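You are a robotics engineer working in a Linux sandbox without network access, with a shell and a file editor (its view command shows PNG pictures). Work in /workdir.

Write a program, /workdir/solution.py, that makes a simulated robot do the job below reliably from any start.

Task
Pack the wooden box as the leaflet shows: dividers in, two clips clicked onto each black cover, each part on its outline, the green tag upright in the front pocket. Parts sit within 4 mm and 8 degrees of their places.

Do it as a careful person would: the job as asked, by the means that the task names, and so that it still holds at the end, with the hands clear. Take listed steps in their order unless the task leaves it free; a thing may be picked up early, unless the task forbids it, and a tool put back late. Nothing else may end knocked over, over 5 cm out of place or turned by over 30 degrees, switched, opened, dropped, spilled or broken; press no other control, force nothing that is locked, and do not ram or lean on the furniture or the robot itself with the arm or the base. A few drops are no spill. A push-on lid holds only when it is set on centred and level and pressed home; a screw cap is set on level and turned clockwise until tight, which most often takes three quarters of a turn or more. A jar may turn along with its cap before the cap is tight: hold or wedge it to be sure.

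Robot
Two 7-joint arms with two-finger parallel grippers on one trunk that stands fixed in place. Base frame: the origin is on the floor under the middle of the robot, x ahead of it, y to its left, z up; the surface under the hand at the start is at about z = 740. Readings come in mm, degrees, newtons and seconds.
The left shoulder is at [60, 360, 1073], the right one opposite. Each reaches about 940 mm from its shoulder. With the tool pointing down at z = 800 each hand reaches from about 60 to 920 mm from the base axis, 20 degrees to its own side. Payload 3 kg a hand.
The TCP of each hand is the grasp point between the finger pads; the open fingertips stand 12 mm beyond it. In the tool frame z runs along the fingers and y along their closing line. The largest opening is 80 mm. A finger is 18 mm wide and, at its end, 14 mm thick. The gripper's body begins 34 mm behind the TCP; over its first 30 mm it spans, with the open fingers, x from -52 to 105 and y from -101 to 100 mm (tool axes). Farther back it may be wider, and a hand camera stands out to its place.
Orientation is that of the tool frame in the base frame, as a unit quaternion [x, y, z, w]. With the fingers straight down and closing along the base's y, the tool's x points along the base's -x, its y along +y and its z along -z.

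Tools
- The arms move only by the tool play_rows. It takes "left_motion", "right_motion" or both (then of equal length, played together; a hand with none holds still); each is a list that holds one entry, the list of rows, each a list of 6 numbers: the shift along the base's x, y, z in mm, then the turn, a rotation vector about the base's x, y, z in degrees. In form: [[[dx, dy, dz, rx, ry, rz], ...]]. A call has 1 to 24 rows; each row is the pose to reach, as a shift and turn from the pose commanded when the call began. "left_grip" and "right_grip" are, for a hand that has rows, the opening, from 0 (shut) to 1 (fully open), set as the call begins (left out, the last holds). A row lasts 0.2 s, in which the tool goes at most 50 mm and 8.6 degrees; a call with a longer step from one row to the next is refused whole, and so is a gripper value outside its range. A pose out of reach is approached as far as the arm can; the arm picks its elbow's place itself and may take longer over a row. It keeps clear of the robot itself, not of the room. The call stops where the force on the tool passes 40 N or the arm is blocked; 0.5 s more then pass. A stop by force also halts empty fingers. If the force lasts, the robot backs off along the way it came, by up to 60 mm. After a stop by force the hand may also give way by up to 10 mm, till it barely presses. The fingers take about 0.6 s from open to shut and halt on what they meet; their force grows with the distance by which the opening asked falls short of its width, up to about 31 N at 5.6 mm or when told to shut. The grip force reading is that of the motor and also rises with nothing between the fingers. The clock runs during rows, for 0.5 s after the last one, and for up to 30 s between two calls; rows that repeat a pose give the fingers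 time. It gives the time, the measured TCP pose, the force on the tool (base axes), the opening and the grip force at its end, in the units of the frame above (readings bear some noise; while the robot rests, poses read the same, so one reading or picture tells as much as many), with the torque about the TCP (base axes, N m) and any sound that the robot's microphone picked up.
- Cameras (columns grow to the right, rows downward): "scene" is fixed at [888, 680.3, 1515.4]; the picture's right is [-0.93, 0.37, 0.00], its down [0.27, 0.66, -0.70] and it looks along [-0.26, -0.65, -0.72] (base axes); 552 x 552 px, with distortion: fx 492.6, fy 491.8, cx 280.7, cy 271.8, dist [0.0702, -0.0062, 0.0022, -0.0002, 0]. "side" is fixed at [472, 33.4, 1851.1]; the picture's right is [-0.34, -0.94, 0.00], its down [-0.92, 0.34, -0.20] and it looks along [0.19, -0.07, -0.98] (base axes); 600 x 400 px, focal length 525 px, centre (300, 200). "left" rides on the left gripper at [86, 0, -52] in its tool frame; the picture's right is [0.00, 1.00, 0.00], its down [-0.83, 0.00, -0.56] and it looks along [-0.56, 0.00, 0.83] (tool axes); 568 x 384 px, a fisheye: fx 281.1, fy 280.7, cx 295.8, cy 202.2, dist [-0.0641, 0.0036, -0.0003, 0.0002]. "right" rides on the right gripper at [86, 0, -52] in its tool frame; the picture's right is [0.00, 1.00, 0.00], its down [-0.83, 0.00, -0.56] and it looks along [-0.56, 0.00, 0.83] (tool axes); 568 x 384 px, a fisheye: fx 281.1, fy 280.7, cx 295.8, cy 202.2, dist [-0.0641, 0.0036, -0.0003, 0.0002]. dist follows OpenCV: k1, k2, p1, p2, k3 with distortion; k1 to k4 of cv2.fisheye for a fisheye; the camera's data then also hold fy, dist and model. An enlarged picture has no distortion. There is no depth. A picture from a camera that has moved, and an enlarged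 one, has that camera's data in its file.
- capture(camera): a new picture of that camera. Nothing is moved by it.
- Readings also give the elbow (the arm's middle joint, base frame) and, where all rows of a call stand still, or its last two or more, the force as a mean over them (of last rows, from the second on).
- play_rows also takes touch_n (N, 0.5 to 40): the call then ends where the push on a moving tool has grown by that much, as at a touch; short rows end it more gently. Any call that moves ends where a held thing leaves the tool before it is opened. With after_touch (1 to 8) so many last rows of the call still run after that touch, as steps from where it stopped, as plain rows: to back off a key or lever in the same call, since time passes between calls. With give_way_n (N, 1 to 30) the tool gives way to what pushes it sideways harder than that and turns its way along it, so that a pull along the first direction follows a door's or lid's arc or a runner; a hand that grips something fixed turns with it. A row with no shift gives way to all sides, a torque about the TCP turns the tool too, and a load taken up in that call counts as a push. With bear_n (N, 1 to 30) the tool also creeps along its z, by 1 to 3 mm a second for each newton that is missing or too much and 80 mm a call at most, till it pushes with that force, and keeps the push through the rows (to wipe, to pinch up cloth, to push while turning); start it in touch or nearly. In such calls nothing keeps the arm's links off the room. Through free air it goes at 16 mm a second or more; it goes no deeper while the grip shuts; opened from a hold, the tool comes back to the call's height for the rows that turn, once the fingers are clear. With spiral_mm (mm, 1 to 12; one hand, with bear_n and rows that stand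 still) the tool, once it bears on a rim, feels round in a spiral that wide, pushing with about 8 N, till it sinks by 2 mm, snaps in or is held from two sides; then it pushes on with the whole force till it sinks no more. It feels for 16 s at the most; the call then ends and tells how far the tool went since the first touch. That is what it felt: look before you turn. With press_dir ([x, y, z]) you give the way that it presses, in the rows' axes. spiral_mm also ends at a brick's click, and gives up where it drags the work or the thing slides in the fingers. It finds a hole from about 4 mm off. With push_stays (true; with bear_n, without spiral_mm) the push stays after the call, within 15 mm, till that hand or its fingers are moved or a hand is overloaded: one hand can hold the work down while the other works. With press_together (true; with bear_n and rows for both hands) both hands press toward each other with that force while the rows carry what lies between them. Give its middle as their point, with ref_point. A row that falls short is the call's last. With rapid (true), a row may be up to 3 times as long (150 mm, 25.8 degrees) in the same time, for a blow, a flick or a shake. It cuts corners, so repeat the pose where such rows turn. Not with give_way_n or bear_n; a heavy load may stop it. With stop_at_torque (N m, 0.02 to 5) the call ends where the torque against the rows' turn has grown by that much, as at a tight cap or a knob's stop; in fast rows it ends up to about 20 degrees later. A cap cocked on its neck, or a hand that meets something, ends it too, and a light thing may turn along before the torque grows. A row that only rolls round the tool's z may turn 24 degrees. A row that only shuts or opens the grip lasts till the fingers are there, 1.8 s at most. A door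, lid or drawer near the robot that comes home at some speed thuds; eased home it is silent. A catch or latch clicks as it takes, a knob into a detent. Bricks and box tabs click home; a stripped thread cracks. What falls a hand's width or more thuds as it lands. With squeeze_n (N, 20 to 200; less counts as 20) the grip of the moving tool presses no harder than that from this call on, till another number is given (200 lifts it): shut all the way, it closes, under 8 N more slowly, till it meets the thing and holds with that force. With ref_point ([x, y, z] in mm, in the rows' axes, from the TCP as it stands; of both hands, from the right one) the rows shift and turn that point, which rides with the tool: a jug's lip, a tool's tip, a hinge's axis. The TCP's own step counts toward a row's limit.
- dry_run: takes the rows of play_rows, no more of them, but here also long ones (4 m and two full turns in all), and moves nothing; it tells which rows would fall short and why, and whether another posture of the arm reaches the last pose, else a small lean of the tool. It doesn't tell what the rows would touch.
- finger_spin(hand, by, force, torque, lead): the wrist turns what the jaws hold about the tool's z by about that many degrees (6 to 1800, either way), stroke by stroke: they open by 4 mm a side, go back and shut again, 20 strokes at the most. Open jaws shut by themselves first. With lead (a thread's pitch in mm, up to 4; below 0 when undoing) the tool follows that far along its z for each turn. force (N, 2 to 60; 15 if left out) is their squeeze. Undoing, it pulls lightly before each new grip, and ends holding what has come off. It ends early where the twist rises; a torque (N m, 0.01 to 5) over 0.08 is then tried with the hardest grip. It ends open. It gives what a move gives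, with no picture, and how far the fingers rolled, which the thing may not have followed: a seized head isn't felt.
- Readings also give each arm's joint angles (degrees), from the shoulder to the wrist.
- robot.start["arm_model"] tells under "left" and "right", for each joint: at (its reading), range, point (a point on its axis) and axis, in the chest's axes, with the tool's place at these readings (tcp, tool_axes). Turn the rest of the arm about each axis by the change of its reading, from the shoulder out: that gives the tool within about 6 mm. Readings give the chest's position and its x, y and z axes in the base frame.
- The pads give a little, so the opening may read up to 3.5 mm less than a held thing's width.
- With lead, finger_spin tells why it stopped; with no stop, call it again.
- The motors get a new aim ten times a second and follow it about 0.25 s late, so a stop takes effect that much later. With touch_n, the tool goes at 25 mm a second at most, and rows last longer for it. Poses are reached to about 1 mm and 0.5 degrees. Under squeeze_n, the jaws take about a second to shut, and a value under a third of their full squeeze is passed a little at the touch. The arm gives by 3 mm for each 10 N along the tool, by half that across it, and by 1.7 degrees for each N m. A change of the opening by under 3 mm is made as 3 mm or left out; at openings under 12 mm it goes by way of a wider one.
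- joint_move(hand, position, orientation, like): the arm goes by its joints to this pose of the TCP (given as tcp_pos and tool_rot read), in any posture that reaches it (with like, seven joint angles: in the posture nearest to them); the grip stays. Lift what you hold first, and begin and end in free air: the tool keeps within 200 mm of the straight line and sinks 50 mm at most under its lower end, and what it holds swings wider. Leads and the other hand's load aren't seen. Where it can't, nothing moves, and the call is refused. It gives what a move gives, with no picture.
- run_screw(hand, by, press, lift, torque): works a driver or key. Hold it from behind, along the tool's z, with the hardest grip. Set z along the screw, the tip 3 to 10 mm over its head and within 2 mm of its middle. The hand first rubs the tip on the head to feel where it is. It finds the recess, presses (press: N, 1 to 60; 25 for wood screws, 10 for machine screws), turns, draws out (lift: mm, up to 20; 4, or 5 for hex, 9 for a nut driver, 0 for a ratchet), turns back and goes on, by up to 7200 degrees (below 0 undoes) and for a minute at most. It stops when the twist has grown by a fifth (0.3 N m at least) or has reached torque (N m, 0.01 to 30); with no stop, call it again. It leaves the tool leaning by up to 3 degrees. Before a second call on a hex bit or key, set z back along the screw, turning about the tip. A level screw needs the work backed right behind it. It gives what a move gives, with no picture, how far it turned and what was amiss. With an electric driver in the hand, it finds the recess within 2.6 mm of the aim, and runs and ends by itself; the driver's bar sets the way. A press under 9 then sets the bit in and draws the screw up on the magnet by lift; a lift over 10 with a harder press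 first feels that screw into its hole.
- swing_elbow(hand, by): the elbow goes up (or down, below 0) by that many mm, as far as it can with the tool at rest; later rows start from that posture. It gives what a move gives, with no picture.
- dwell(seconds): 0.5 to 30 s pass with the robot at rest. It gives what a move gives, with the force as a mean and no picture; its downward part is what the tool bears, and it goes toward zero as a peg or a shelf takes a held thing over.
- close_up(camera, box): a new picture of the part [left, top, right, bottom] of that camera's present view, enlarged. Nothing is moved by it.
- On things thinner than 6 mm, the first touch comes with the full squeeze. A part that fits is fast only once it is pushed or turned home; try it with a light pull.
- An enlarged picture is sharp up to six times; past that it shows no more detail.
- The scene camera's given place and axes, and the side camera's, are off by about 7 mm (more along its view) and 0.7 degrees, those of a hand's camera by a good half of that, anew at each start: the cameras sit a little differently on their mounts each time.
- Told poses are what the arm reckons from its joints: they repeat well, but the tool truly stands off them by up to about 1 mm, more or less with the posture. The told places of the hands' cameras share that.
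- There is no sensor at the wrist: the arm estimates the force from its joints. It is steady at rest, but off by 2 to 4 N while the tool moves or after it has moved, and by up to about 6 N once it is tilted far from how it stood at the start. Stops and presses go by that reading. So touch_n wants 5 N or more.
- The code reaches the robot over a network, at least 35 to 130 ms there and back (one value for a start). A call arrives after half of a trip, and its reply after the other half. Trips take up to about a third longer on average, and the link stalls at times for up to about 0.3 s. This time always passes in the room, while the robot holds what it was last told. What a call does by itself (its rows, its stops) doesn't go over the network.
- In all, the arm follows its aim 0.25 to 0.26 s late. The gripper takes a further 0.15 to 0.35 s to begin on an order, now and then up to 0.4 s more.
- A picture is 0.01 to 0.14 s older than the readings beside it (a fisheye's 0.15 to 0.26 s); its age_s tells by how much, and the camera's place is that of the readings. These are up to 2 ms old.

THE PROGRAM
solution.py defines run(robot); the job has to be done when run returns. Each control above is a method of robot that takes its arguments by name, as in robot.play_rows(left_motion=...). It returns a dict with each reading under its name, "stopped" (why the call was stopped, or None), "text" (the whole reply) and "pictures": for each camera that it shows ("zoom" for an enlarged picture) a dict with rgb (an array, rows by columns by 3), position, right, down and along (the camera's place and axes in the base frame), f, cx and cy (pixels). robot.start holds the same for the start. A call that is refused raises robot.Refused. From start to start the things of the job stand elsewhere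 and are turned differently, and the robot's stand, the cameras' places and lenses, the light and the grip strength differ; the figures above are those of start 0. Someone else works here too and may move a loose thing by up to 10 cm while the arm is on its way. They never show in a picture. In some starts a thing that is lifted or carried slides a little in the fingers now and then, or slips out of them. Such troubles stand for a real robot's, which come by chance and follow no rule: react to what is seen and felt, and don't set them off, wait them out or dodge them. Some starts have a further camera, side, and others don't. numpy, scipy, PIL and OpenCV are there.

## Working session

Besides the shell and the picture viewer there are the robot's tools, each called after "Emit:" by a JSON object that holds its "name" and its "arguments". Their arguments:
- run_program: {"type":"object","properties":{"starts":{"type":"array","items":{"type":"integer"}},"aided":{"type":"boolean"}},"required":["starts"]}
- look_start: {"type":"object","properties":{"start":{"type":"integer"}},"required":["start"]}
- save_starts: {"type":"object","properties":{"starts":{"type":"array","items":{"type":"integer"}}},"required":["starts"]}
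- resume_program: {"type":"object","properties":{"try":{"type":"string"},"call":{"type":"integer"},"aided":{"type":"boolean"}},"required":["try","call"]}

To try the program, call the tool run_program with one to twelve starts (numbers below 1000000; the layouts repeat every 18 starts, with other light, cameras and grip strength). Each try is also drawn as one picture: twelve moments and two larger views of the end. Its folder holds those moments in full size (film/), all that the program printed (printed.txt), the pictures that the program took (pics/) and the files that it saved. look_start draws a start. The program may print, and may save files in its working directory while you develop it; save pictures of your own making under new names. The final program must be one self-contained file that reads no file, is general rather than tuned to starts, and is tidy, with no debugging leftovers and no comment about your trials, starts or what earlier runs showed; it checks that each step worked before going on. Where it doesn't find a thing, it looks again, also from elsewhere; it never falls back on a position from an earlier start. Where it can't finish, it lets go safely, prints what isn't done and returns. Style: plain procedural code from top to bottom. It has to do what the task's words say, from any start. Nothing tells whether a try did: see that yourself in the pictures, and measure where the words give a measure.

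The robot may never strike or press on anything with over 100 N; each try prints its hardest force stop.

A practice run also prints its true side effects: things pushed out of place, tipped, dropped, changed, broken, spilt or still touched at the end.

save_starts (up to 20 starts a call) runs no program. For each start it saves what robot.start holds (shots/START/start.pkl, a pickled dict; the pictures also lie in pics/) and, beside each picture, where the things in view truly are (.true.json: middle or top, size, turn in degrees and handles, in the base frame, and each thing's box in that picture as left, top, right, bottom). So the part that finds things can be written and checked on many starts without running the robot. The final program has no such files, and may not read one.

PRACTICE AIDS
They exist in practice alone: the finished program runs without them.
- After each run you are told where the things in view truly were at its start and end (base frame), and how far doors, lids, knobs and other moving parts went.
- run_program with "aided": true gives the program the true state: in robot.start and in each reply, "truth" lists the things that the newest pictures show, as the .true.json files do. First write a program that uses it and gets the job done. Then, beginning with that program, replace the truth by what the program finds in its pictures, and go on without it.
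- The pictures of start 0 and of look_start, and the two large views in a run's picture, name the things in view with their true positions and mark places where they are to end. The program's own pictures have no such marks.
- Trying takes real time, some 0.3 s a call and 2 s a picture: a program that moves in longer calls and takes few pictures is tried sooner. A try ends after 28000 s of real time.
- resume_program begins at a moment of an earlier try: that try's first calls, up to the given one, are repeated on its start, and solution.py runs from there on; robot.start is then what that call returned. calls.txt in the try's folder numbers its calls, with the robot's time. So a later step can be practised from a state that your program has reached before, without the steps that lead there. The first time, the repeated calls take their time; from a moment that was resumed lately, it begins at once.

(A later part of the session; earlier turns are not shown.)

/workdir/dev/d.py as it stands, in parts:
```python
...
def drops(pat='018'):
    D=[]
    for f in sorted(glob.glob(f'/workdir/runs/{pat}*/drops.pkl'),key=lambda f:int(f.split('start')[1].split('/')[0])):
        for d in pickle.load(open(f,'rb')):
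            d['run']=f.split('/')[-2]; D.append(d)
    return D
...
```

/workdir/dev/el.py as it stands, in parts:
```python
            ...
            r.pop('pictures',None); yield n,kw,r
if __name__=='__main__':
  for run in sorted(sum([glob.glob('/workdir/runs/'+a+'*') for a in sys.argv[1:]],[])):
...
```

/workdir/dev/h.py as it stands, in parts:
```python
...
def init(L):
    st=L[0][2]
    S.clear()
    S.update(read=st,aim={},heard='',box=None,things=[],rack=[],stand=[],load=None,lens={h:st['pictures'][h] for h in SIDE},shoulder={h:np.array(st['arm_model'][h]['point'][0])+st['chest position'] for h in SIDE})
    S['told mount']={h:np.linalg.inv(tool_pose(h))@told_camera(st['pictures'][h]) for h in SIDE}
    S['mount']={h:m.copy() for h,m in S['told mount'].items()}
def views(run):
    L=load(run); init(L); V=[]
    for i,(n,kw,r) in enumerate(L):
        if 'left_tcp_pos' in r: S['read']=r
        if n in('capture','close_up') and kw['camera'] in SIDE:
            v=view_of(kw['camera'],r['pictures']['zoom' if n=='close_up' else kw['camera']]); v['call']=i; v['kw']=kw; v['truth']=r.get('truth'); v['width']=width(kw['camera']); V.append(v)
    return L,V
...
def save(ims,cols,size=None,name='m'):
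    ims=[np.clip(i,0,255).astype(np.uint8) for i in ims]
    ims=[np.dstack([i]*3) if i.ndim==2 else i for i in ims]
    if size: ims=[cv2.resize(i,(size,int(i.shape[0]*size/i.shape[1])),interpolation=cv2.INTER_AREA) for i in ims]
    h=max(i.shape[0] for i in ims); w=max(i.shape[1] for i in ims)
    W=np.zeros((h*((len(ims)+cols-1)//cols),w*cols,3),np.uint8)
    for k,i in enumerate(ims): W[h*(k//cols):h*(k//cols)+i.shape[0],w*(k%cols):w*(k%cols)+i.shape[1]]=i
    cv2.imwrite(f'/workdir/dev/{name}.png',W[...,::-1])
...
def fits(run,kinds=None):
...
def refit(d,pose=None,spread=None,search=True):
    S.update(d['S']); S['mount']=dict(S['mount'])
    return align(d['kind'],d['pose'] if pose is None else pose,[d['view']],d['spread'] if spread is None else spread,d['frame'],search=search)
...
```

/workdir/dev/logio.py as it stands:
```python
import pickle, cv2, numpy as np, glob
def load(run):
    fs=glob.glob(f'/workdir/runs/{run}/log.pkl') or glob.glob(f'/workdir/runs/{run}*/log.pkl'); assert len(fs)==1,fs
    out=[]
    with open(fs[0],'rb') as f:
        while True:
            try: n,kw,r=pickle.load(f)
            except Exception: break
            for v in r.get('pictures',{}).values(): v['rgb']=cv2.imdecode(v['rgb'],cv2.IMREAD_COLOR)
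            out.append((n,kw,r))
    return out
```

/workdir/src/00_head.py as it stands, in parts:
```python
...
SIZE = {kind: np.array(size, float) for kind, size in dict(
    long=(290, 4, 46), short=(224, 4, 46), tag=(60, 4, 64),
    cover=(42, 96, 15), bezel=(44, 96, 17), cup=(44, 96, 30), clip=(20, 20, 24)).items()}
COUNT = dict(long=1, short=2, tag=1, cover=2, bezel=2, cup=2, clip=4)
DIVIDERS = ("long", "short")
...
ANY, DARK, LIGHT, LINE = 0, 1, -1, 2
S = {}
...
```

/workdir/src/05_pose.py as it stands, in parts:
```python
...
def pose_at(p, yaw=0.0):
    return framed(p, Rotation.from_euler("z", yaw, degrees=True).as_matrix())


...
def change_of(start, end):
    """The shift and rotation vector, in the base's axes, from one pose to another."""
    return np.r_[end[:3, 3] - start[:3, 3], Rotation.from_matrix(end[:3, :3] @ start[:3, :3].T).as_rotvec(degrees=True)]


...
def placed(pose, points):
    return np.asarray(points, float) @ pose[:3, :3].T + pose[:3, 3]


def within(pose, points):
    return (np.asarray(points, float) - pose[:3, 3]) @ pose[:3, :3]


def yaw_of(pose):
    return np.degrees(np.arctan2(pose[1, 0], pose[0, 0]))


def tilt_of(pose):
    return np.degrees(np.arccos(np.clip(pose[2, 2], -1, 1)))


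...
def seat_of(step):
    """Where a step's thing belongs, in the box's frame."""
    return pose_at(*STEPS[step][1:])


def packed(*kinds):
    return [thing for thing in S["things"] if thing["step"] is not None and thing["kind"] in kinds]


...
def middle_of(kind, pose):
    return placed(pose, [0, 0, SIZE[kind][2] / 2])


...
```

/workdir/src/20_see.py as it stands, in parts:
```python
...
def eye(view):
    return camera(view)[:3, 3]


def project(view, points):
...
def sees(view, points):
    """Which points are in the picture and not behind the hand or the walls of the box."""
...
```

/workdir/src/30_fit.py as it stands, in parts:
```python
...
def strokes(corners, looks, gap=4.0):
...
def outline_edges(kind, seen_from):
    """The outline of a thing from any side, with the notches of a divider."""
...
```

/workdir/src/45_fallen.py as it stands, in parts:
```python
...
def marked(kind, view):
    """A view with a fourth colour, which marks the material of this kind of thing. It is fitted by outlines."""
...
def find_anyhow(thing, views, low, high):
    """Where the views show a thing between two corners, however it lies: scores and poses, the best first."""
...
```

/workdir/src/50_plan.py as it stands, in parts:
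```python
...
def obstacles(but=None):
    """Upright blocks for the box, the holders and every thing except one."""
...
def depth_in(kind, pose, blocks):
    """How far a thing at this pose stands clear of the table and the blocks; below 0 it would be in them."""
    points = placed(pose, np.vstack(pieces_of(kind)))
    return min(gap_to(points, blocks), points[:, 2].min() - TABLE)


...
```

```bash
cd /workdir/dev; cat > t14.py <<'E'
from h import *
import h
from multiprocessing import Pool
RUNS=[r.split('/')[-1] for r in sorted(glob.glob('/workdir/runs/016*')+glob.glob('/workdir/runs/019*'))]
def cache(run):
    f='/tmp/box_%s.pkl'%run
    try: return pickle.load(open(f,'rb'))
    except Exception: pass
    F=fits(run,['box'])
    P=np.array([[*d['out'][0][:3,3],yaw_of(d['out'][0])] for d in F]); m=np.median(P[:len(P)//2],0); ref=pose_at(m[:3],m[3])
    for d in F: d['ref']=ref; d['view'].pop('colour')
    F=[d for i,d in enumerate(F) if i<75]
    keep={k:S[k] for k in('told mount','shoulder')}
    pickle.dump((F,keep),open(f,'wb')); return F,keep
old=h.edges_of
def new(kind,pose,seen_from):
    e=old(kind,pose,seen_from)
    if kind!='box': return e
    rows=[e]
    for t in packed(*DIVIDERS):
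        x,y,z=SIZE[t['kind']]/[2,2,1]; seat=seat_of(t['step']); 
        for s in(-1,1):
            rows.append(strokes(placed(seat,[(-s*(x-8),s*y,z),(s*(x-8),s*y,z)]),ANY,6))
    return np.vstack(rows)
def one(run):
    F,keep=cache(run); S.clear(); S.update(keep); out=[]
    for d in F:
        d['view']['colour']=d['view']['rgb'].astype(np.float32); r=[]
        for e,search in((old,True),(old,False),(new,True),(new,False)):
            h.edges_of=e; d['frame']=None
            p,q,s=refit(d,d['ref']@pose_at([0.5,-0.4,0]),[2,2,0,0,0,0.5],search); r.append([*change_of(d['ref'],p)[[0,1,5]],q,s])
        out.append((run,d['n'],len(packed(*COUNT)),r))
    return out
if __name__=='__main__':
    cv2.setNumThreads(1)
    with Pool(2) as P: R=sum(P.map(one,RUNS),[])
    pickle.dump(R,open('/tmp/t14.pkl','wb'))
    A=np.array([r[3] for r in R]); N=np.array([r[2] for r in R]); E=np.hypot(A[...,0],A[...,1])
    for lo,hi in((0,2),(3,8),(9,11),(12,14)):
        m=(N>=lo)&(N<=hi); print(lo,hi,m.sum(),'rms',np.sqrt((E[m]**2).mean(0)),'>2',(E[m]>2).sum(0),'>3',(E[m]>3).sum(0),'q5',np.percentile(A[m][...,3],3,axis=0))
    for r,e in zip(R,E):
        if e.max()>2.5: print(r[0],r[1],r[2],e,np.array(r[3])[:,3])
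E
OMP_NUM_THREADS=1 python t14.py
```

```text
0 2 133 rms [3.06 1.49 3.06 1.49] >2 [53 30 53 30] >3 [39  4 39  4] q5 [0.29 0.21 0.29 0.21]
3 8 275 rms [0.78 0.78 0.78 0.77] >2 [1 1 0 0] >3 [0 0 0 0] q5 [0.68 0.67 0.65 0.65]
9 11 115 rms [0.88 0.88 0.85 0.85] >2 [2 2 1 1] >3 [0 0 0 0] q5 [0.53 0.53 0.62 0.62]
12 14 197 rms [1.93 0.96 0.9  0.9 ] >2 [22  6  5  5] >3 [16  0  0  0] q5 [0.54 0.54 0.57 0.53]
016_start126 36 0 [4.04 1.5  4.04 1.5 ] [0.35 0.35 0.35 0.35]
016_start126 36 0 [4.04 1.5  4.04 1.5 ] [0.35 0.35 0.35 0.35]
016_start126 45 0 [6.42 0.59 6.42 0.59] [0.66 0.42 0.66 0.42]
016_start126 45 0 [6.42 0.59 6.42 0.59] [0.66 0.42 0.66 0.42]
016_start127 36 0 [2.51 2.44 2.51 2.44] [0.38 0.39 0.38 0.39]
016_start127 36 0 [2.51 2.44 2.51 2.44] [0.38 0.39 0.38 0.39]
016_start127 45 0 [2.85 2.48 2.85 2.48] [0.32 0.28 0.32 0.28]
016_start127 45 0 [2.85 2.48 2.85 2.48] [0.32 0.28 0.32 0.28]
016_start128 36 0 [5.32 2.05 5.32 2.05] [0.78 0.56 0.78 0.56]
016_start128 36 0 [5.32 2.05 5.32 2.05] [0.78 0.56 0.78 0.56]
016_start129 45 0 [5.6  0.67 5.6  0.67] [0.31 0.28 0.31 0.28]
016_start129 45 0 [5.6  0.67 5.6  0.67] [0.31 0.28 0.31 0.28]
016_start130 36 0 [7.13 0.99 7.13 0.99] [0.29 0.23 0.29 0.23]
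016_start130 36 0 [7.13 0.99 7.13 0.99] [0.29 0.23 0.29 0.23]
016_start131 36 0 [3.89 2.45 3.89 2.45] [0.67 0.36 0.67 0.36]
016_start131 36 0 [3.89 2.45 3.89 2.45] [0.67 0.36 0.67 0.36]
016_start132 36 0 [2.96 2.36 2.96 2.36] [0.32 0.36 0.32 0.36]
016_start132 36 0 [2.96 2.36 2.96 2.36] [0.32 0.36 0.32 0.36]
016_start132 46 0 [3.86 3.86 3.86 3.86] [0.86 0.86 0.86 0.86]
016_start132 46 0 [3.86 3.86 3.86 3.86] [0.86 0.86 0.86 0.86]
016_start133 36 0 [4.95 1.65 4.95 1.65] [0.35 0.31 0.35 0.31]
016_start133 36 0 [4.95 1.65 4.95 1.65] [0.35 0.31 0.35 0.31]
016_start134 36 0 [3.18 1.58 3.18 1.58] [0.53 0.21 0.53 0.21]
016_start134 36 0 [3.18 1.58 3.18 1.58] [0.53 0.21 0.53 0.21]
016_start134 45 0 [8.17 2.19 8.17 2.19] [0.44 0.3  0.44 0.3 ]
016_start134 45 0 [8.17 2.19 8.17 2.19] [0.44 0.3  0.44 0.3 ]
016_start134 56 0 [4.03 0.69 4.03 0.69] [0.86 0.48 0.86 0.48]
016_start135 36 0 [3.45 1.52 3.45 1.52] [0.32 0.25 0.32 0.25]
016_start135 36 0 [3.45 1.52 3.45 1.52] [0.32 0.25 0.32 0.25]
016_start135 45 0 [3.33 0.95 3.33 0.95] [0.35 0.24 0.35 0.24]
016_start135 45 0 [3.33 0.95 3.33 0.95] [0.35 0.24 0.35 0.24]
016_start136 36 0 [4.38 0.4  4.38 0.4 ] [0.34 0.17 0.34 0.17]
016_start136 36 0 [4.38 0.4  4.38 0.4 ] [0.34 0.17 0.34 0.17]
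016_start136 45 0 [3.01 2.94 3.01 2.94] [0.49 0.39 0.49 0.39]
016_start136 45 0 [3.01 2.94 3.01 2.94] [0.49 0.39 0.49 0.39]
016_start137 36 0 [2.83 2.02 2.83 2.02] [0.45 0.3  0.45 0.3 ]
016_start137 36 0 [2.83 2.02 2.83 2.02] [0.45 0.3  0.45 0.3 ]
019_start138 45 0 [8.19 2.28 8.19 2.28] [0.87 0.23 0.87 0.23]
019_start138 45 0 [8.19 2.28 8.19 2.28] [0.87 0.23 0.87 0.23]
019_start138 516 13 [1.9  1.9  1.7  2.57] [0.86 0.86 0.8  0.58]
019_start139 45 0 [4.66 1.61 4.66 1.61] [0.37 0.32 0.37 0.32]
019_start139 45 0 [4.66 1.61 4.66 1.61] [0.37 0.32 0.37 0.32]
019_start139 567 14 [5.61 0.72 0.88 0.88] [0.58 0.66 0.68 0.68]
019_start139 617 14 [5.73 0.47 0.76 0.76] [0.57 0.65 0.67 0.67]
019_start139 667 14 [5.53 0.71 0.88 0.88] [0.57 0.64 0.68 0.68]
019_start139 717 14 [5.41 0.87 1.02 1.02] [0.57 0.65 0.69 0.69]
019_start139 839 14 [5.58 0.75 0.93 0.93] [0.59 0.66 0.69 0.69]
019_start140 580 13 [2.9  2.9  2.86 2.84] [0.7  0.7  0.75 0.72]
019_start141 36 0 [2.93 2.27 2.93 2.27] [0.27 0.24 0.27 0.24]
019_start141 36 0 [2.93 2.27 2.93 2.27] [0.27 0.24 0.27 0.24]
019_start141 45 0 [5.59 0.49 5.59 0.49] [0.35 0.24 0.35 0.24]
019_start141 45 0 [5.59 0.49 5.59 0.49] [0.35 0.24 0.35 0.24]
019_start141 558 14 [6.23 0.67 0.96 0.96] [0.61 0.59 0.63 0.63]
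019_start141 562 13 [5.66 0.85 0.58 0.58] [0.54 0.66 0.76 0.76]
019_start141 628 13 [6.2  1.32 1.   1.  ] [0.64 0.6  0.71 0.71]
019_start141 649 13 [5.81 1.06 0.8  0.8 ] [0.59 0.62 0.72 0.72]
019_start141 738 14 [5.86 0.55 0.22 0.22] [0.58 0.64 0.74 0.74]
019_start141 756 14 [5.87 1.17 0.86 0.86] [0.55 0.67 0.75 0.75]
019_start141 760 14 [6.77 0.79 1.16 1.16] [0.55 0.59 0.64 0.64]
019_start141 764 13 [6.09 0.97 0.76 0.76] [0.53 0.68 0.76 0.76]
019_start141 809 13 [6.04 0.48 0.63 0.63] [0.61 0.61 0.65 0.65]
019_start141 827 13 [6.31 0.2  0.46 0.46] [0.55 0.54 0.58 0.58]
019_start141 965 14 [5.8  0.73 0.46 0.46] [0.58 0.64 0.74 0.74]
019_start142 46 0 [4.23 3.9  4.23 3.9 ] [0.54 0.48 0.54 0.48]
019_start142 46 0 [4.23 3.9  4.23 3.9 ] [0.54 0.48 0.54 0.48]
019_start143 36 0 [6.48 3.   6.48 3.  ] [0.4 0.2 0.4 0.2]
019_start143 36 0 [6.48 3.   6.48 3.  ] [0.4 0.2 0.4 0.2]
```

```bash
cd /workdir; grep -h "in hand" runs/01[569]*/notes.txt | sed 's/[][]//g' | awk '{k=$4; n[k]++; if ($12>$11+0.1 && $12>0.5) {print k,$11,$12,$13}} END{for(k in n) print "N",k,n[k]}' | sort | awk '{a[$1]=a[$1]" ("$2" "$3" "$4")"} END{for(k in a) print k,a[k]}' | fold -w 220; sed -n 1,213p src/40_find.py | grep -n -A16 "def right_colour\|def tints"
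```

```text
tag  (0.28 0.80 2.82) (0.33 0.51 7.61) (0.36 0.66 1.73) (0.39 0.77 1.26) (0.39 0.93 2.63) (0.40 0.80 2.58) (0.41 0.72 2.31) (0.42 0.65 3.27) (0.43 0.56 3.11) (0.43 0.70 3.25) (0.43 0.79 3.52) (0.44 0.69 5.47) (0.45 0.80 
1.70) (0.45 0.90 6.16) (0.47 0.67 1.01) (0.47 0.86 3.93) (0.48 0.65 6.43) (0.54 0.89 2.12) (0.54 0.94 2.62) (0.56 0.76 1.94) (0.56 0.80 0.71) (0.57 0.77 2.16) (0.60 0.77 0.86) (0.61 0.88 0.96) (0.62 0.77 1.95) (0.63 0.76
 2.24) (0.70 0.80 1.01) (0.74 0.88 2.52) (0.80 0.91 2.12)
clip  (0.38 0.53 3.24) (0.55 0.68 0.82)
N  (bezel 32 ) (clip 253 ) (cover 52 ) (cup 38 ) (long 22 ) (short 39 ) (tag 41 )
bezel  (0.29 0.70 2.65) (0.35 0.52 2.31) (0.39 0.57 1.90) (0.41 0.76 4.08) (0.43 0.68 2.50) (0.45 0.66 1.40) (0.47 0.63 1.91) (0.48 0.75 1.74) (0.50 0.70 2.17) (0.51 0.62 5.89) (0.51 0.69 1.95) (0.52 0.64 1.22) (0.55 0.6
9 2.52) (0.56 0.68 1.78) (0.59 0.70 1.11) (0.65 0.78 1.63)
short  (0.79 0.94 0.44) (0.80 0.92 0.43)
long  (0.57 0.73 0.35)
cup  (0.51 0.65 0.89) (0.54 0.86 3.07) (0.60 0.73 1.03) (0.63 0.75 0.74) (0.63 0.85 0.56) (0.75 0.86 0.78)
cover  (0.23 0.67 2.41) (0.32 0.64 2.20) (0.32 0.65 1.93) (0.32 0.66 2.14) (0.39 0.58 3.68) (0.40 0.70 2.37) (0.41 0.65 3.65) (0.43 0.63 2.71) (0.44 0.63 3.39) (0.44 0.71 3.14) (0.45 0.60 3.26) (0.45 0.65 2.00) (0.46 0.6
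4 2.38) (0.46 0.66 1.83) (0.48 0.65 2.74) (0.48 0.71 2.19) (0.49 0.64 2.24) (0.49 0.68 2.02) (0.50 0.64 2.81) (0.50 0.68 1.59) (0.51 0.68 1.90) (0.51 0.72 2.21) (0.52 0.67 2.06) (0.53 0.65 2.30) (0.53 0.68 2.22) (0.55 0.
69 2.47) (0.55 0.71 2.00) (0.55 0.71 3.02)
4:def tints(view, colour):
5-    """Brightness, warmth (red over blue) and greenness of colours, as logarithms against the table."""
6-    c = np.log(colour + 6) - S["grey"][view["hand"]]
7-    return c.mean(-1), c[..., 0] - c[..., 2], c[..., 1] - c[..., 0]
8-
9-
10-def table_grey(views):
11-    """The colour that one camera gives the bare table."""
12-    ground, colours = grid((300, -600), (880, 600), 10), []
13-    for view in views:
14-        colour, sharp = from_above(view, ground, TABLE)
15-        colours.append(np.log(colour[sharp > 0.05] + 6))
16-    colours = np.vstack(colours)
17-    return np.median(colours[np.abs(colours[:, 0] - colours[:, 2]) < 0.35], axis=0)
18-
19-
20-def voted(views, ground, z, test):
--
131:def right_colour(kind, pose, views):
132-    """Whether a thing at this pose has the colour of its kind and stands out as it should."""
133-    x, y, z = SIZE[kind] / [2, 2, 1]
134-    if kind == "clip":
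135-        spots = ring(1.5, 1.5, 1.5, z, ANY, gap=1.5)
136-    elif kind in PLATES:
137-        spots = strokes([(2 - x, 0, z - 1), (x - 2, 0, z - 1)], ANY)
138-    else:
139-        spots = ring(x - (5 if kind == "cover" else 2.5), y - 4, 9, z, ANY)
140-    own = colours_at(views, pose, spots[:, :3])
141-    around = colours_at(views, pose, ring(x + 9, y + 9, 9, z / 2, ANY)[:, :3])
142-    if own.shape[1] == 0 or around.shape[1] == 0:
143-        return False
144-    on_table = dict(cover=(-9, -0.95), cup=(-0.6, 0.35), bezel=(-0.6, 9), clip=(0.1, 9))
145-    in_box = dict(cover=(-9, -0.2), cup=(-0.3, 9), bezel=(0, 9), clip=(0.1, 9))
146-    low, high = (on_table if pose[2, 3] < TABLE + 5 else in_box).get(kind, (-9, 9))
147-    return coloured(kind, *np.median(own, axis=1)) and low < np.median(own[0]) - np.percentile(around[0], 60) < high
```

```bash
cd /workdir/dev; python - <<'E'
import pickle,glob
D=pickle.load(open(glob.glob('/workdir/runs/018_start0/drops.pkl')[0],'rb'))
print(D[0]['t'])
print([ (d['kind'],d['t']['tilt']) for f in glob.glob('/workdir/runs/018*/drops.pkl') for d in pickle.load(open(f,'rb')) if d['kind'] in('tag','long','short')])
E
sed -n 19,130p ../src/40_find.py
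```

```text
{'name': 'black trim cover', 'centre': [516.0, -140.0, 747.0], 'size': [42.0, 96.0, 15.0], 'yaw': -7.0, 'tilt': 0, 'foot_top_z': [740.0, 755.0]}
[('long', 90), ('short', 3), ('short', 0), ('tag', 90), ('tag', 0), ('tag', 0), ('tag', 0), ('tag', 90), ('tag', 90), ('short', 90), ('tag', 0), ('short', 0), ('tag', 0), ('short', 8), ('tag', 91)]

def voted(views, ground, z, test):
    """For each spot on the level z, the share of the views that show a colour which passes the test."""
    passed, total = 0, 1e-4
    for view in views:
        colour, sharp = from_above(view, ground, z)
        passed = passed + sharp * test(*tints(view, cv2.blur(colour, (2, 2))))
        total = total + sharp
    return passed / total


def edge_field(views, ground, z):
    """Edge directions on the level z as doubled angles, averaged over the views."""
    field, total = np.zeros(ground.shape, np.float32), 1e-4
    for view in views:
        colour, sharp = from_above(view, ground, z)
        colour = cv2.GaussianBlur(colour, (0, 0), 0.7)
        gx, gy = cv2.Sobel(colour, -1, 1, 0) / 4, cv2.Sobel(colour, -1, 0, 1) / 4
        xx, yy, xy = (gx * gx).mean(2), (gy * gy).mean(2), (gx * gy).mean(2)
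        weight = sharp ** 1.5 / (xx + yy + (0.07 * (cv2.blur(colour.mean(2), (5, 5)) + 15)) ** 2)
        field += np.dstack([xx - yy, 2 * xy]) * weight[..., None]
        total = total + sharp ** 1.5
    return field / np.atleast_3d(total)


def matches(maps, ground, points, weights, yaws, count, apart):
    """The best (score, x, y, yaw) for points with weights(yaw) laid on the maps."""
    pitch = ground[0, 1, 0] - ground[0, 0, 0]
    half = int(np.linalg.norm(points, axis=1).max() / pitch) + 2
    best, best_yaw = np.full(ground.shape[:2], -9.0, np.float32), np.zeros(ground.shape[:2])
    for yaw in yaws:
        cells = np.rint(points @ pose_at([0, 0, 0], yaw)[:2, :2].T / pitch).astype(int) + half
        kernel = np.zeros((2 * half + 1, 2 * half + 1, maps.shape[2]), np.float32)
        np.add.at(kernel, (cells[:, 1], cells[:, 0]), weights(yaw))
        score = sum(cv2.filter2D(maps[..., k], -1, kernel[..., k], borderType=cv2.BORDER_CONSTANT) for k in range(maps.shape[2]))
        best_yaw[score > best] = yaw
        best = np.maximum(best, score)
    found = []
    for _ in range(count):
        k = np.unravel_index(np.argmax(best), best.shape)
        found.append((best[k], *ground[k], best_yaw[k]))
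        best[np.linalg.norm(ground - ground[k], axis=2) < apart] = -9
    return found


def rough_box(views, low, high):
    """Where a wood-coloured rim of the box's size stands."""
    ground = grid(low, high, 4.0)
    wood = voted(views, ground, TABLE + FLOOR + RIM, lambda light, warm, green: (warm > 0.28) & (light > -1.1))
    bands = [ring(BOX_OUTER[0] + out, BOX_OUTER[1] + out, 0, 0, ANY)[:, :2] for out in (-12, -5, 5, 12)]
    weights = np.concatenate([np.full(len(band), sign / len(band)) for band, sign in zip(bands, (0.5, 0.5, -0.5, -0.5))])
    _, x, y, yaw = matches(np.atleast_3d(wood).astype(np.float32), ground, np.vstack(bands), lambda yaw: weights[:, None],
                           np.arange(0, 180, 2.0), 1, 1)[0]
    return pose_at([x, y, TABLE + FLOOR], yaw)


def calibrate(views):
    """Fit one hand camera's seat, and the box, to views of the empty box from different sides."""
    hand, start = views[0]["hand"], S["box"]
    seen = []
    for view in views:
        pose, _, _ = align("box", start, [view], [9, 9, 7, 0, 0, 2])
        pose, quality, _ = align("box", pose, [view], [2, 2, 2, 0.5, 0.5, 0.5])
        if quality > 0.7:
            seen.append((view, np.linalg.inv(camera(view)) @ pose))
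    if len(seen) < 3:
        return False
    told, corners = S["mount"][hand], [(x, y, 0) for x in (-100, 100) for y in (-80, 80)]

    def misfit(x):
        box = start @ pose_at([x[0], x[1], 0], x[2])
        misses = [placed(view["tool"] @ told @ nudge(x[3:]) @ pose, corners) - placed(box, corners) for view, pose in seen]
        return np.r_[np.ravel(misses), x[3:6] / 10, x[6:] / 0.7]

    x = least_squares(misfit, np.zeros(9)).x
    S["mount"][hand], S["box"] = told @ nudge(x[3:]), start @ pose_at([x[0], x[1], 0], x[2])
    S["box"], quality, _ = align("box", S["box"], [view for view, _ in seen], [2, 2, 0, 0, 0, 0.3],
                                 mount_spread=[2, 2, 2, 0.3, 0.3, 0.3], search=False)
    return quality > 0.7


def label_match(box, views):
    """How well the words on the box's floor read as they should with the box this way round."""
    total = 0.0
    for kind, x in COLUMN.items():
        word = cv2.putText(np.zeros((80, 300), np.uint8), kind.upper(), (5, 65), cv2.FONT_HERSHEY_SIMPLEX, 2, 255, 7)
        left, top, wide, high = cv2.boundingRect(word)
        half = 6.5 if kind == "cup" else 4.2
        for y in ROWS:
            ground = grid((x - 19, y - half), (x + 19, y + half), 0.5)[::-1]
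            points = placed(box, np.dstack([ground, np.zeros(ground.shape[:2])]))
            ink = cv2.resize(word[top:top + high, left:left + wide], ground.shape[1::-1], interpolation=cv2.INTER_AREA)
            for view in views:
                if sees(view, points).all():
                    total -= np.corrcoef(ink.ravel(), sample(view["colour"], project(view, points)).mean(2).ravel())[0, 1]
    return total


def colours_at(views, pose, spots):
    """Brightness, warmth and greenness of those spots of a thing that the views show."""
    points = placed(pose, spots)
    rows = [np.array(tints(view, sample(view["colour"], project(view, points)[None])[0]))[:, sees(view, points)] for view in views]
    return np.hstack(rows)


def coloured(kind, light, warm, green):
    """Whether a colour can belong to a thing of this kind."""
    if kind in PLATES:
        return (green > 0.2) & (warm > -0.4) if kind == "tag" else (warm > 0.2) & (green < -0.1)
    return (np.abs(warm + 0.02) < 0.17) & (np.abs(green) < 0.12)
```

```bash
cd /workdir; grep "^#989 anyhow\|^#1112 anyhow" runs/019_start142/notes.txt | cut -c1-120; cd dev; cat > t15.py <<'E'
from h import *
import h
def state(run,n):
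    fs=sorted(glob.glob(f'/workdir/runs/{run}/state*.pkl')); f=[f for f in fs if int(f[-8:-4])<n][-1]
    S.update(pickle.load(open(f,'rb'))); S['room']=S['room'].astype(float)
if __name__=='__main__':
    run,n,kind=sys.argv[1],int(sys.argv[2]),sys.argv[3]
    L,V=views(run); state(run,n); close=[v for v in V if v['call']<=n][-4:]
    p=np.array(eval(sys.argv[4]),float)
    thing=min((t for t in S['things'] if t['kind']==kind),key=lambda t:(t['step'] is not None,np.linalg.norm(t['pose'][:2,3]-p)))
    R=find_anyhow(thing,close,p-20,p+20)
    for s,pose in R[:3]: print(s,middle_of(kind,pose),tilt_of(pose),depth_in(kind,pose,obstacles(thing)))
    ims=[]
    for v in close:
        im=v['rgb'].copy()
        for (s,pose),col in zip(R[:2],((255,0,0),(0,0,255))):
            P=placed(pose,outline_edges(kind,within(pose,eye(v)))[:,:3]); P=P[sees(v,P)]
            for u in project(v,P): cv2.circle(im,tuple(np.rint(u).astype(int).tolist()),2,col,-1)
        ims.append(im)
    save(ims+[np.clip(marked(kind,v)['colour'][...,3]*5,0,255) for v in close],4,380)
E
python t15.py 019_start142 989 tag "(618,-20)"
```

```text
#989 anyhow (0, 0) 0.55 [581.5 -20.2 820.0] 0.27 [589.2 -20.9 820.6] 6.91 1.18
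#989 anyhow (0, 0) 0.52 [609.5 -52.2 820.0] 0.35 [609.7 -57.0 811.9] 4.98 -5.08
#989 anyhow (0, 0) 0.49 [623.5 -32.2 828.0] 0.30 [621.0 -33.4 818.8] 12.31 0.37
#989 anyhow (0, 0) 0.49 [615.5 -10.2 772.0] 0.37 [617.8 -9.4 772.0] 0.00 -0.00
#989 anyhow (0, 0) 0.49 [651.5 -24.2 828.0] 0.31 [643.5 -28.1 821.6] 10.62 -1.70
#989 anyhow (0, 0) 0.49 [603.5 -14.2 828.0] 0.28 [599.9 -15.3 824.4] 17.87 6.27
#989 anyhow (0, 0) 0.49 [621.5 -36.2 836.0] 0.31 [620.1 -42.6 836.9] 18.89 5.97
#989 anyhow (0, 0) 0.49 [651.5 -22.2 812.0] 0.27 [645.2 -24.5 814.1] 8.96 -4.47
#989 anyhow (0, 0) 0.48 [607.5 -34.2 828.0] 0.34 [609.8 -38.5 824.5] 22.52 0.99
#989 anyhow (0, 0) 0.48 [607.5 -34.2 828.0] 0.37 [608.9 -41.3 836.7] 17.98 7.53
#989 anyhow (90, 0) 0.70 [617.5 -20.2 758.0] 0.68 [618.8 -19.6 752.3] 89.79 -6.87
#989 anyhow (90, 0) 0.68 [617.5 -20.2 750.0] 0.68 [618.7 -19.6 752.3] 90.30 -6.85
#989 anyhow (90, 0) 0.62 [617.5 -20.2 742.0] 0.68 [618.8 -19.6 752.3] 89.79 -6.88
#989 anyhow (90, 0) 0.56 [617.5 -16.2 742.0] 0.43 [620.1 -22.6 757.0] 67.28 -4.60
#989 anyhow (90, 0) 0.55 [617.5 -16.2 742.0] 0.48 [620.6 -22.4 756.3] 111.92 -4.21
#989 anyhow (90, 0) 0.53 [617.5 -22.2 758.0] 0.48 [620.0 -23.2 756.8] 108.96 -5.58
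#989 anyhow (90, 0) 0.53 [615.5 -22.2 758.0] 0.52 [620.2 -21.3 752.9] 68.60 -5.44
#989 anyhow (90, 0) 0.52 [617.5 -22.2 766.0] 0.70 [618.4 -19.9 752.8] 88.87 -6.59
#989 anyhow (90, 0) 0.48 [619.5 -18.2 742.0] 0.67 [618.8 -19.6 752.3] 90.21 -6.88
#989 anyhow (90, 0) 0.47 [621.5 -4.2 750.0] 0.38 [621.4 -5.8 756.3] 92.63 -2.07
#1112 anyhow (0, 0) 0.65 [580.8 -18.1 812.0] 0.25 [592.0 -21.3 817.7] 11.99 -5.25
#1112 anyhow (0, 0) 0.60 [606.8 -52.1 812.0] 0.28 [609.5 -56.8 811.3] 4.63 -4.31
#1112 anyhow (0, 0) 0.57 [600.8 -26.1 828.0] 0.29 [602.3 -28.0 830.0] 0.00 0.00
#1112 anyhow (0, 0) 0.56 [606.8 -34.1 828.0] 0.39 [608.5 -41.6 828.2] 16.74 -2.14
#1112 anyhow (0, 0) 0.55 [610.8 -22.1 788.0] 0.34 [612.8 -22.2 796.2] 2.67 8.60
#1112 anyhow (0, 0) 0.54 [610.8 -52.1 820.0] 0.23 [617.4 -57.1 815.7] 15.15 -4.17
#1112 anyhow (0, 0) 0.53 [580.8 -22.1 796.0] 0.38 [587.6 -16.6 782.0] 0.00 -3.47
#1112 anyhow (0, 0) 0.53 [606.8 -52.1 796.0] 0.27 [611.7 -56.6 786.4] 0.84 -3.54
#1112 anyhow (0, 0) 0.51 [614.8 -22.1 788.0] 0.37 [620.9 -22.2 793.2] 1.68 10.27
#1112 anyhow (0, 0) 0.50 [606.8 -34.1 828.0] 0.40 [608.8 -40.8 824.1] 18.00 -4.51
#1112 anyhow (90, 0) 0.63 [616.8 -22.1 742.0] 0.71 [617.6 -22.1 744.0] 88.40 -6.00
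#1112 anyhow (90, 0) 0.61 [616.8 -22.1 742.0] 0.71 [617.6 -22.1 743.9] 91.69 -6.00
#1112 anyhow (90, 0) 0.55 [616.8 -24.1 742.0] 0.55 [619.3 -27.7 753.3] 84.91 -4.72
#1112 anyhow (90, 0) 0.54 [620.8 -6.1 742.0] 0.73 [617.7 -22.4 743.2] 90.71 -6.09
#1112 anyhow (90, 0) 0.53 [620.8 -6.1 742.0] 0.40 [620.1 -6.4 742.4] 89.26 -6.26
#1112 anyhow (90, 0) 0.52 [616.8 -24.1 742.0] 0.53 [619.0 -27.8 752.0] 90.00 -4.82
#1112 anyhow (90, 0) 0.50 [618.8 -4.1 742.0] 0.36 [622.8 -3.7 750.1] 90.50 -5.37
#1112 anyhow (90, 0) 0.50 [618.8 -4.1 742.0] 0.36 [623.7 -4.6 753.1] 90.36 -6.22
#1112 anyhow (90, 0) 0.45 [606.8 -20.1 774.0] 0.41 [613.0 -20.3 771.4] 92.20 -5.42
#1112 anyhow (90, 0) 0.44 [606.8 -20.1 774.0] 0.53 [614.8 -19.8 753.3] 91.30 -5.45
0.759242709714975 [618.36 -19.38 752.82] 90.41094201107884 -6.452145617051697
0.7025034774889101 [618.39 -19.91 752.7 ] 88.90795552801315 -6.080112379681019
0.6945151344764452 [618.31 -19.8  752.16] 87.56677770299932 -5.1674002540312545
```

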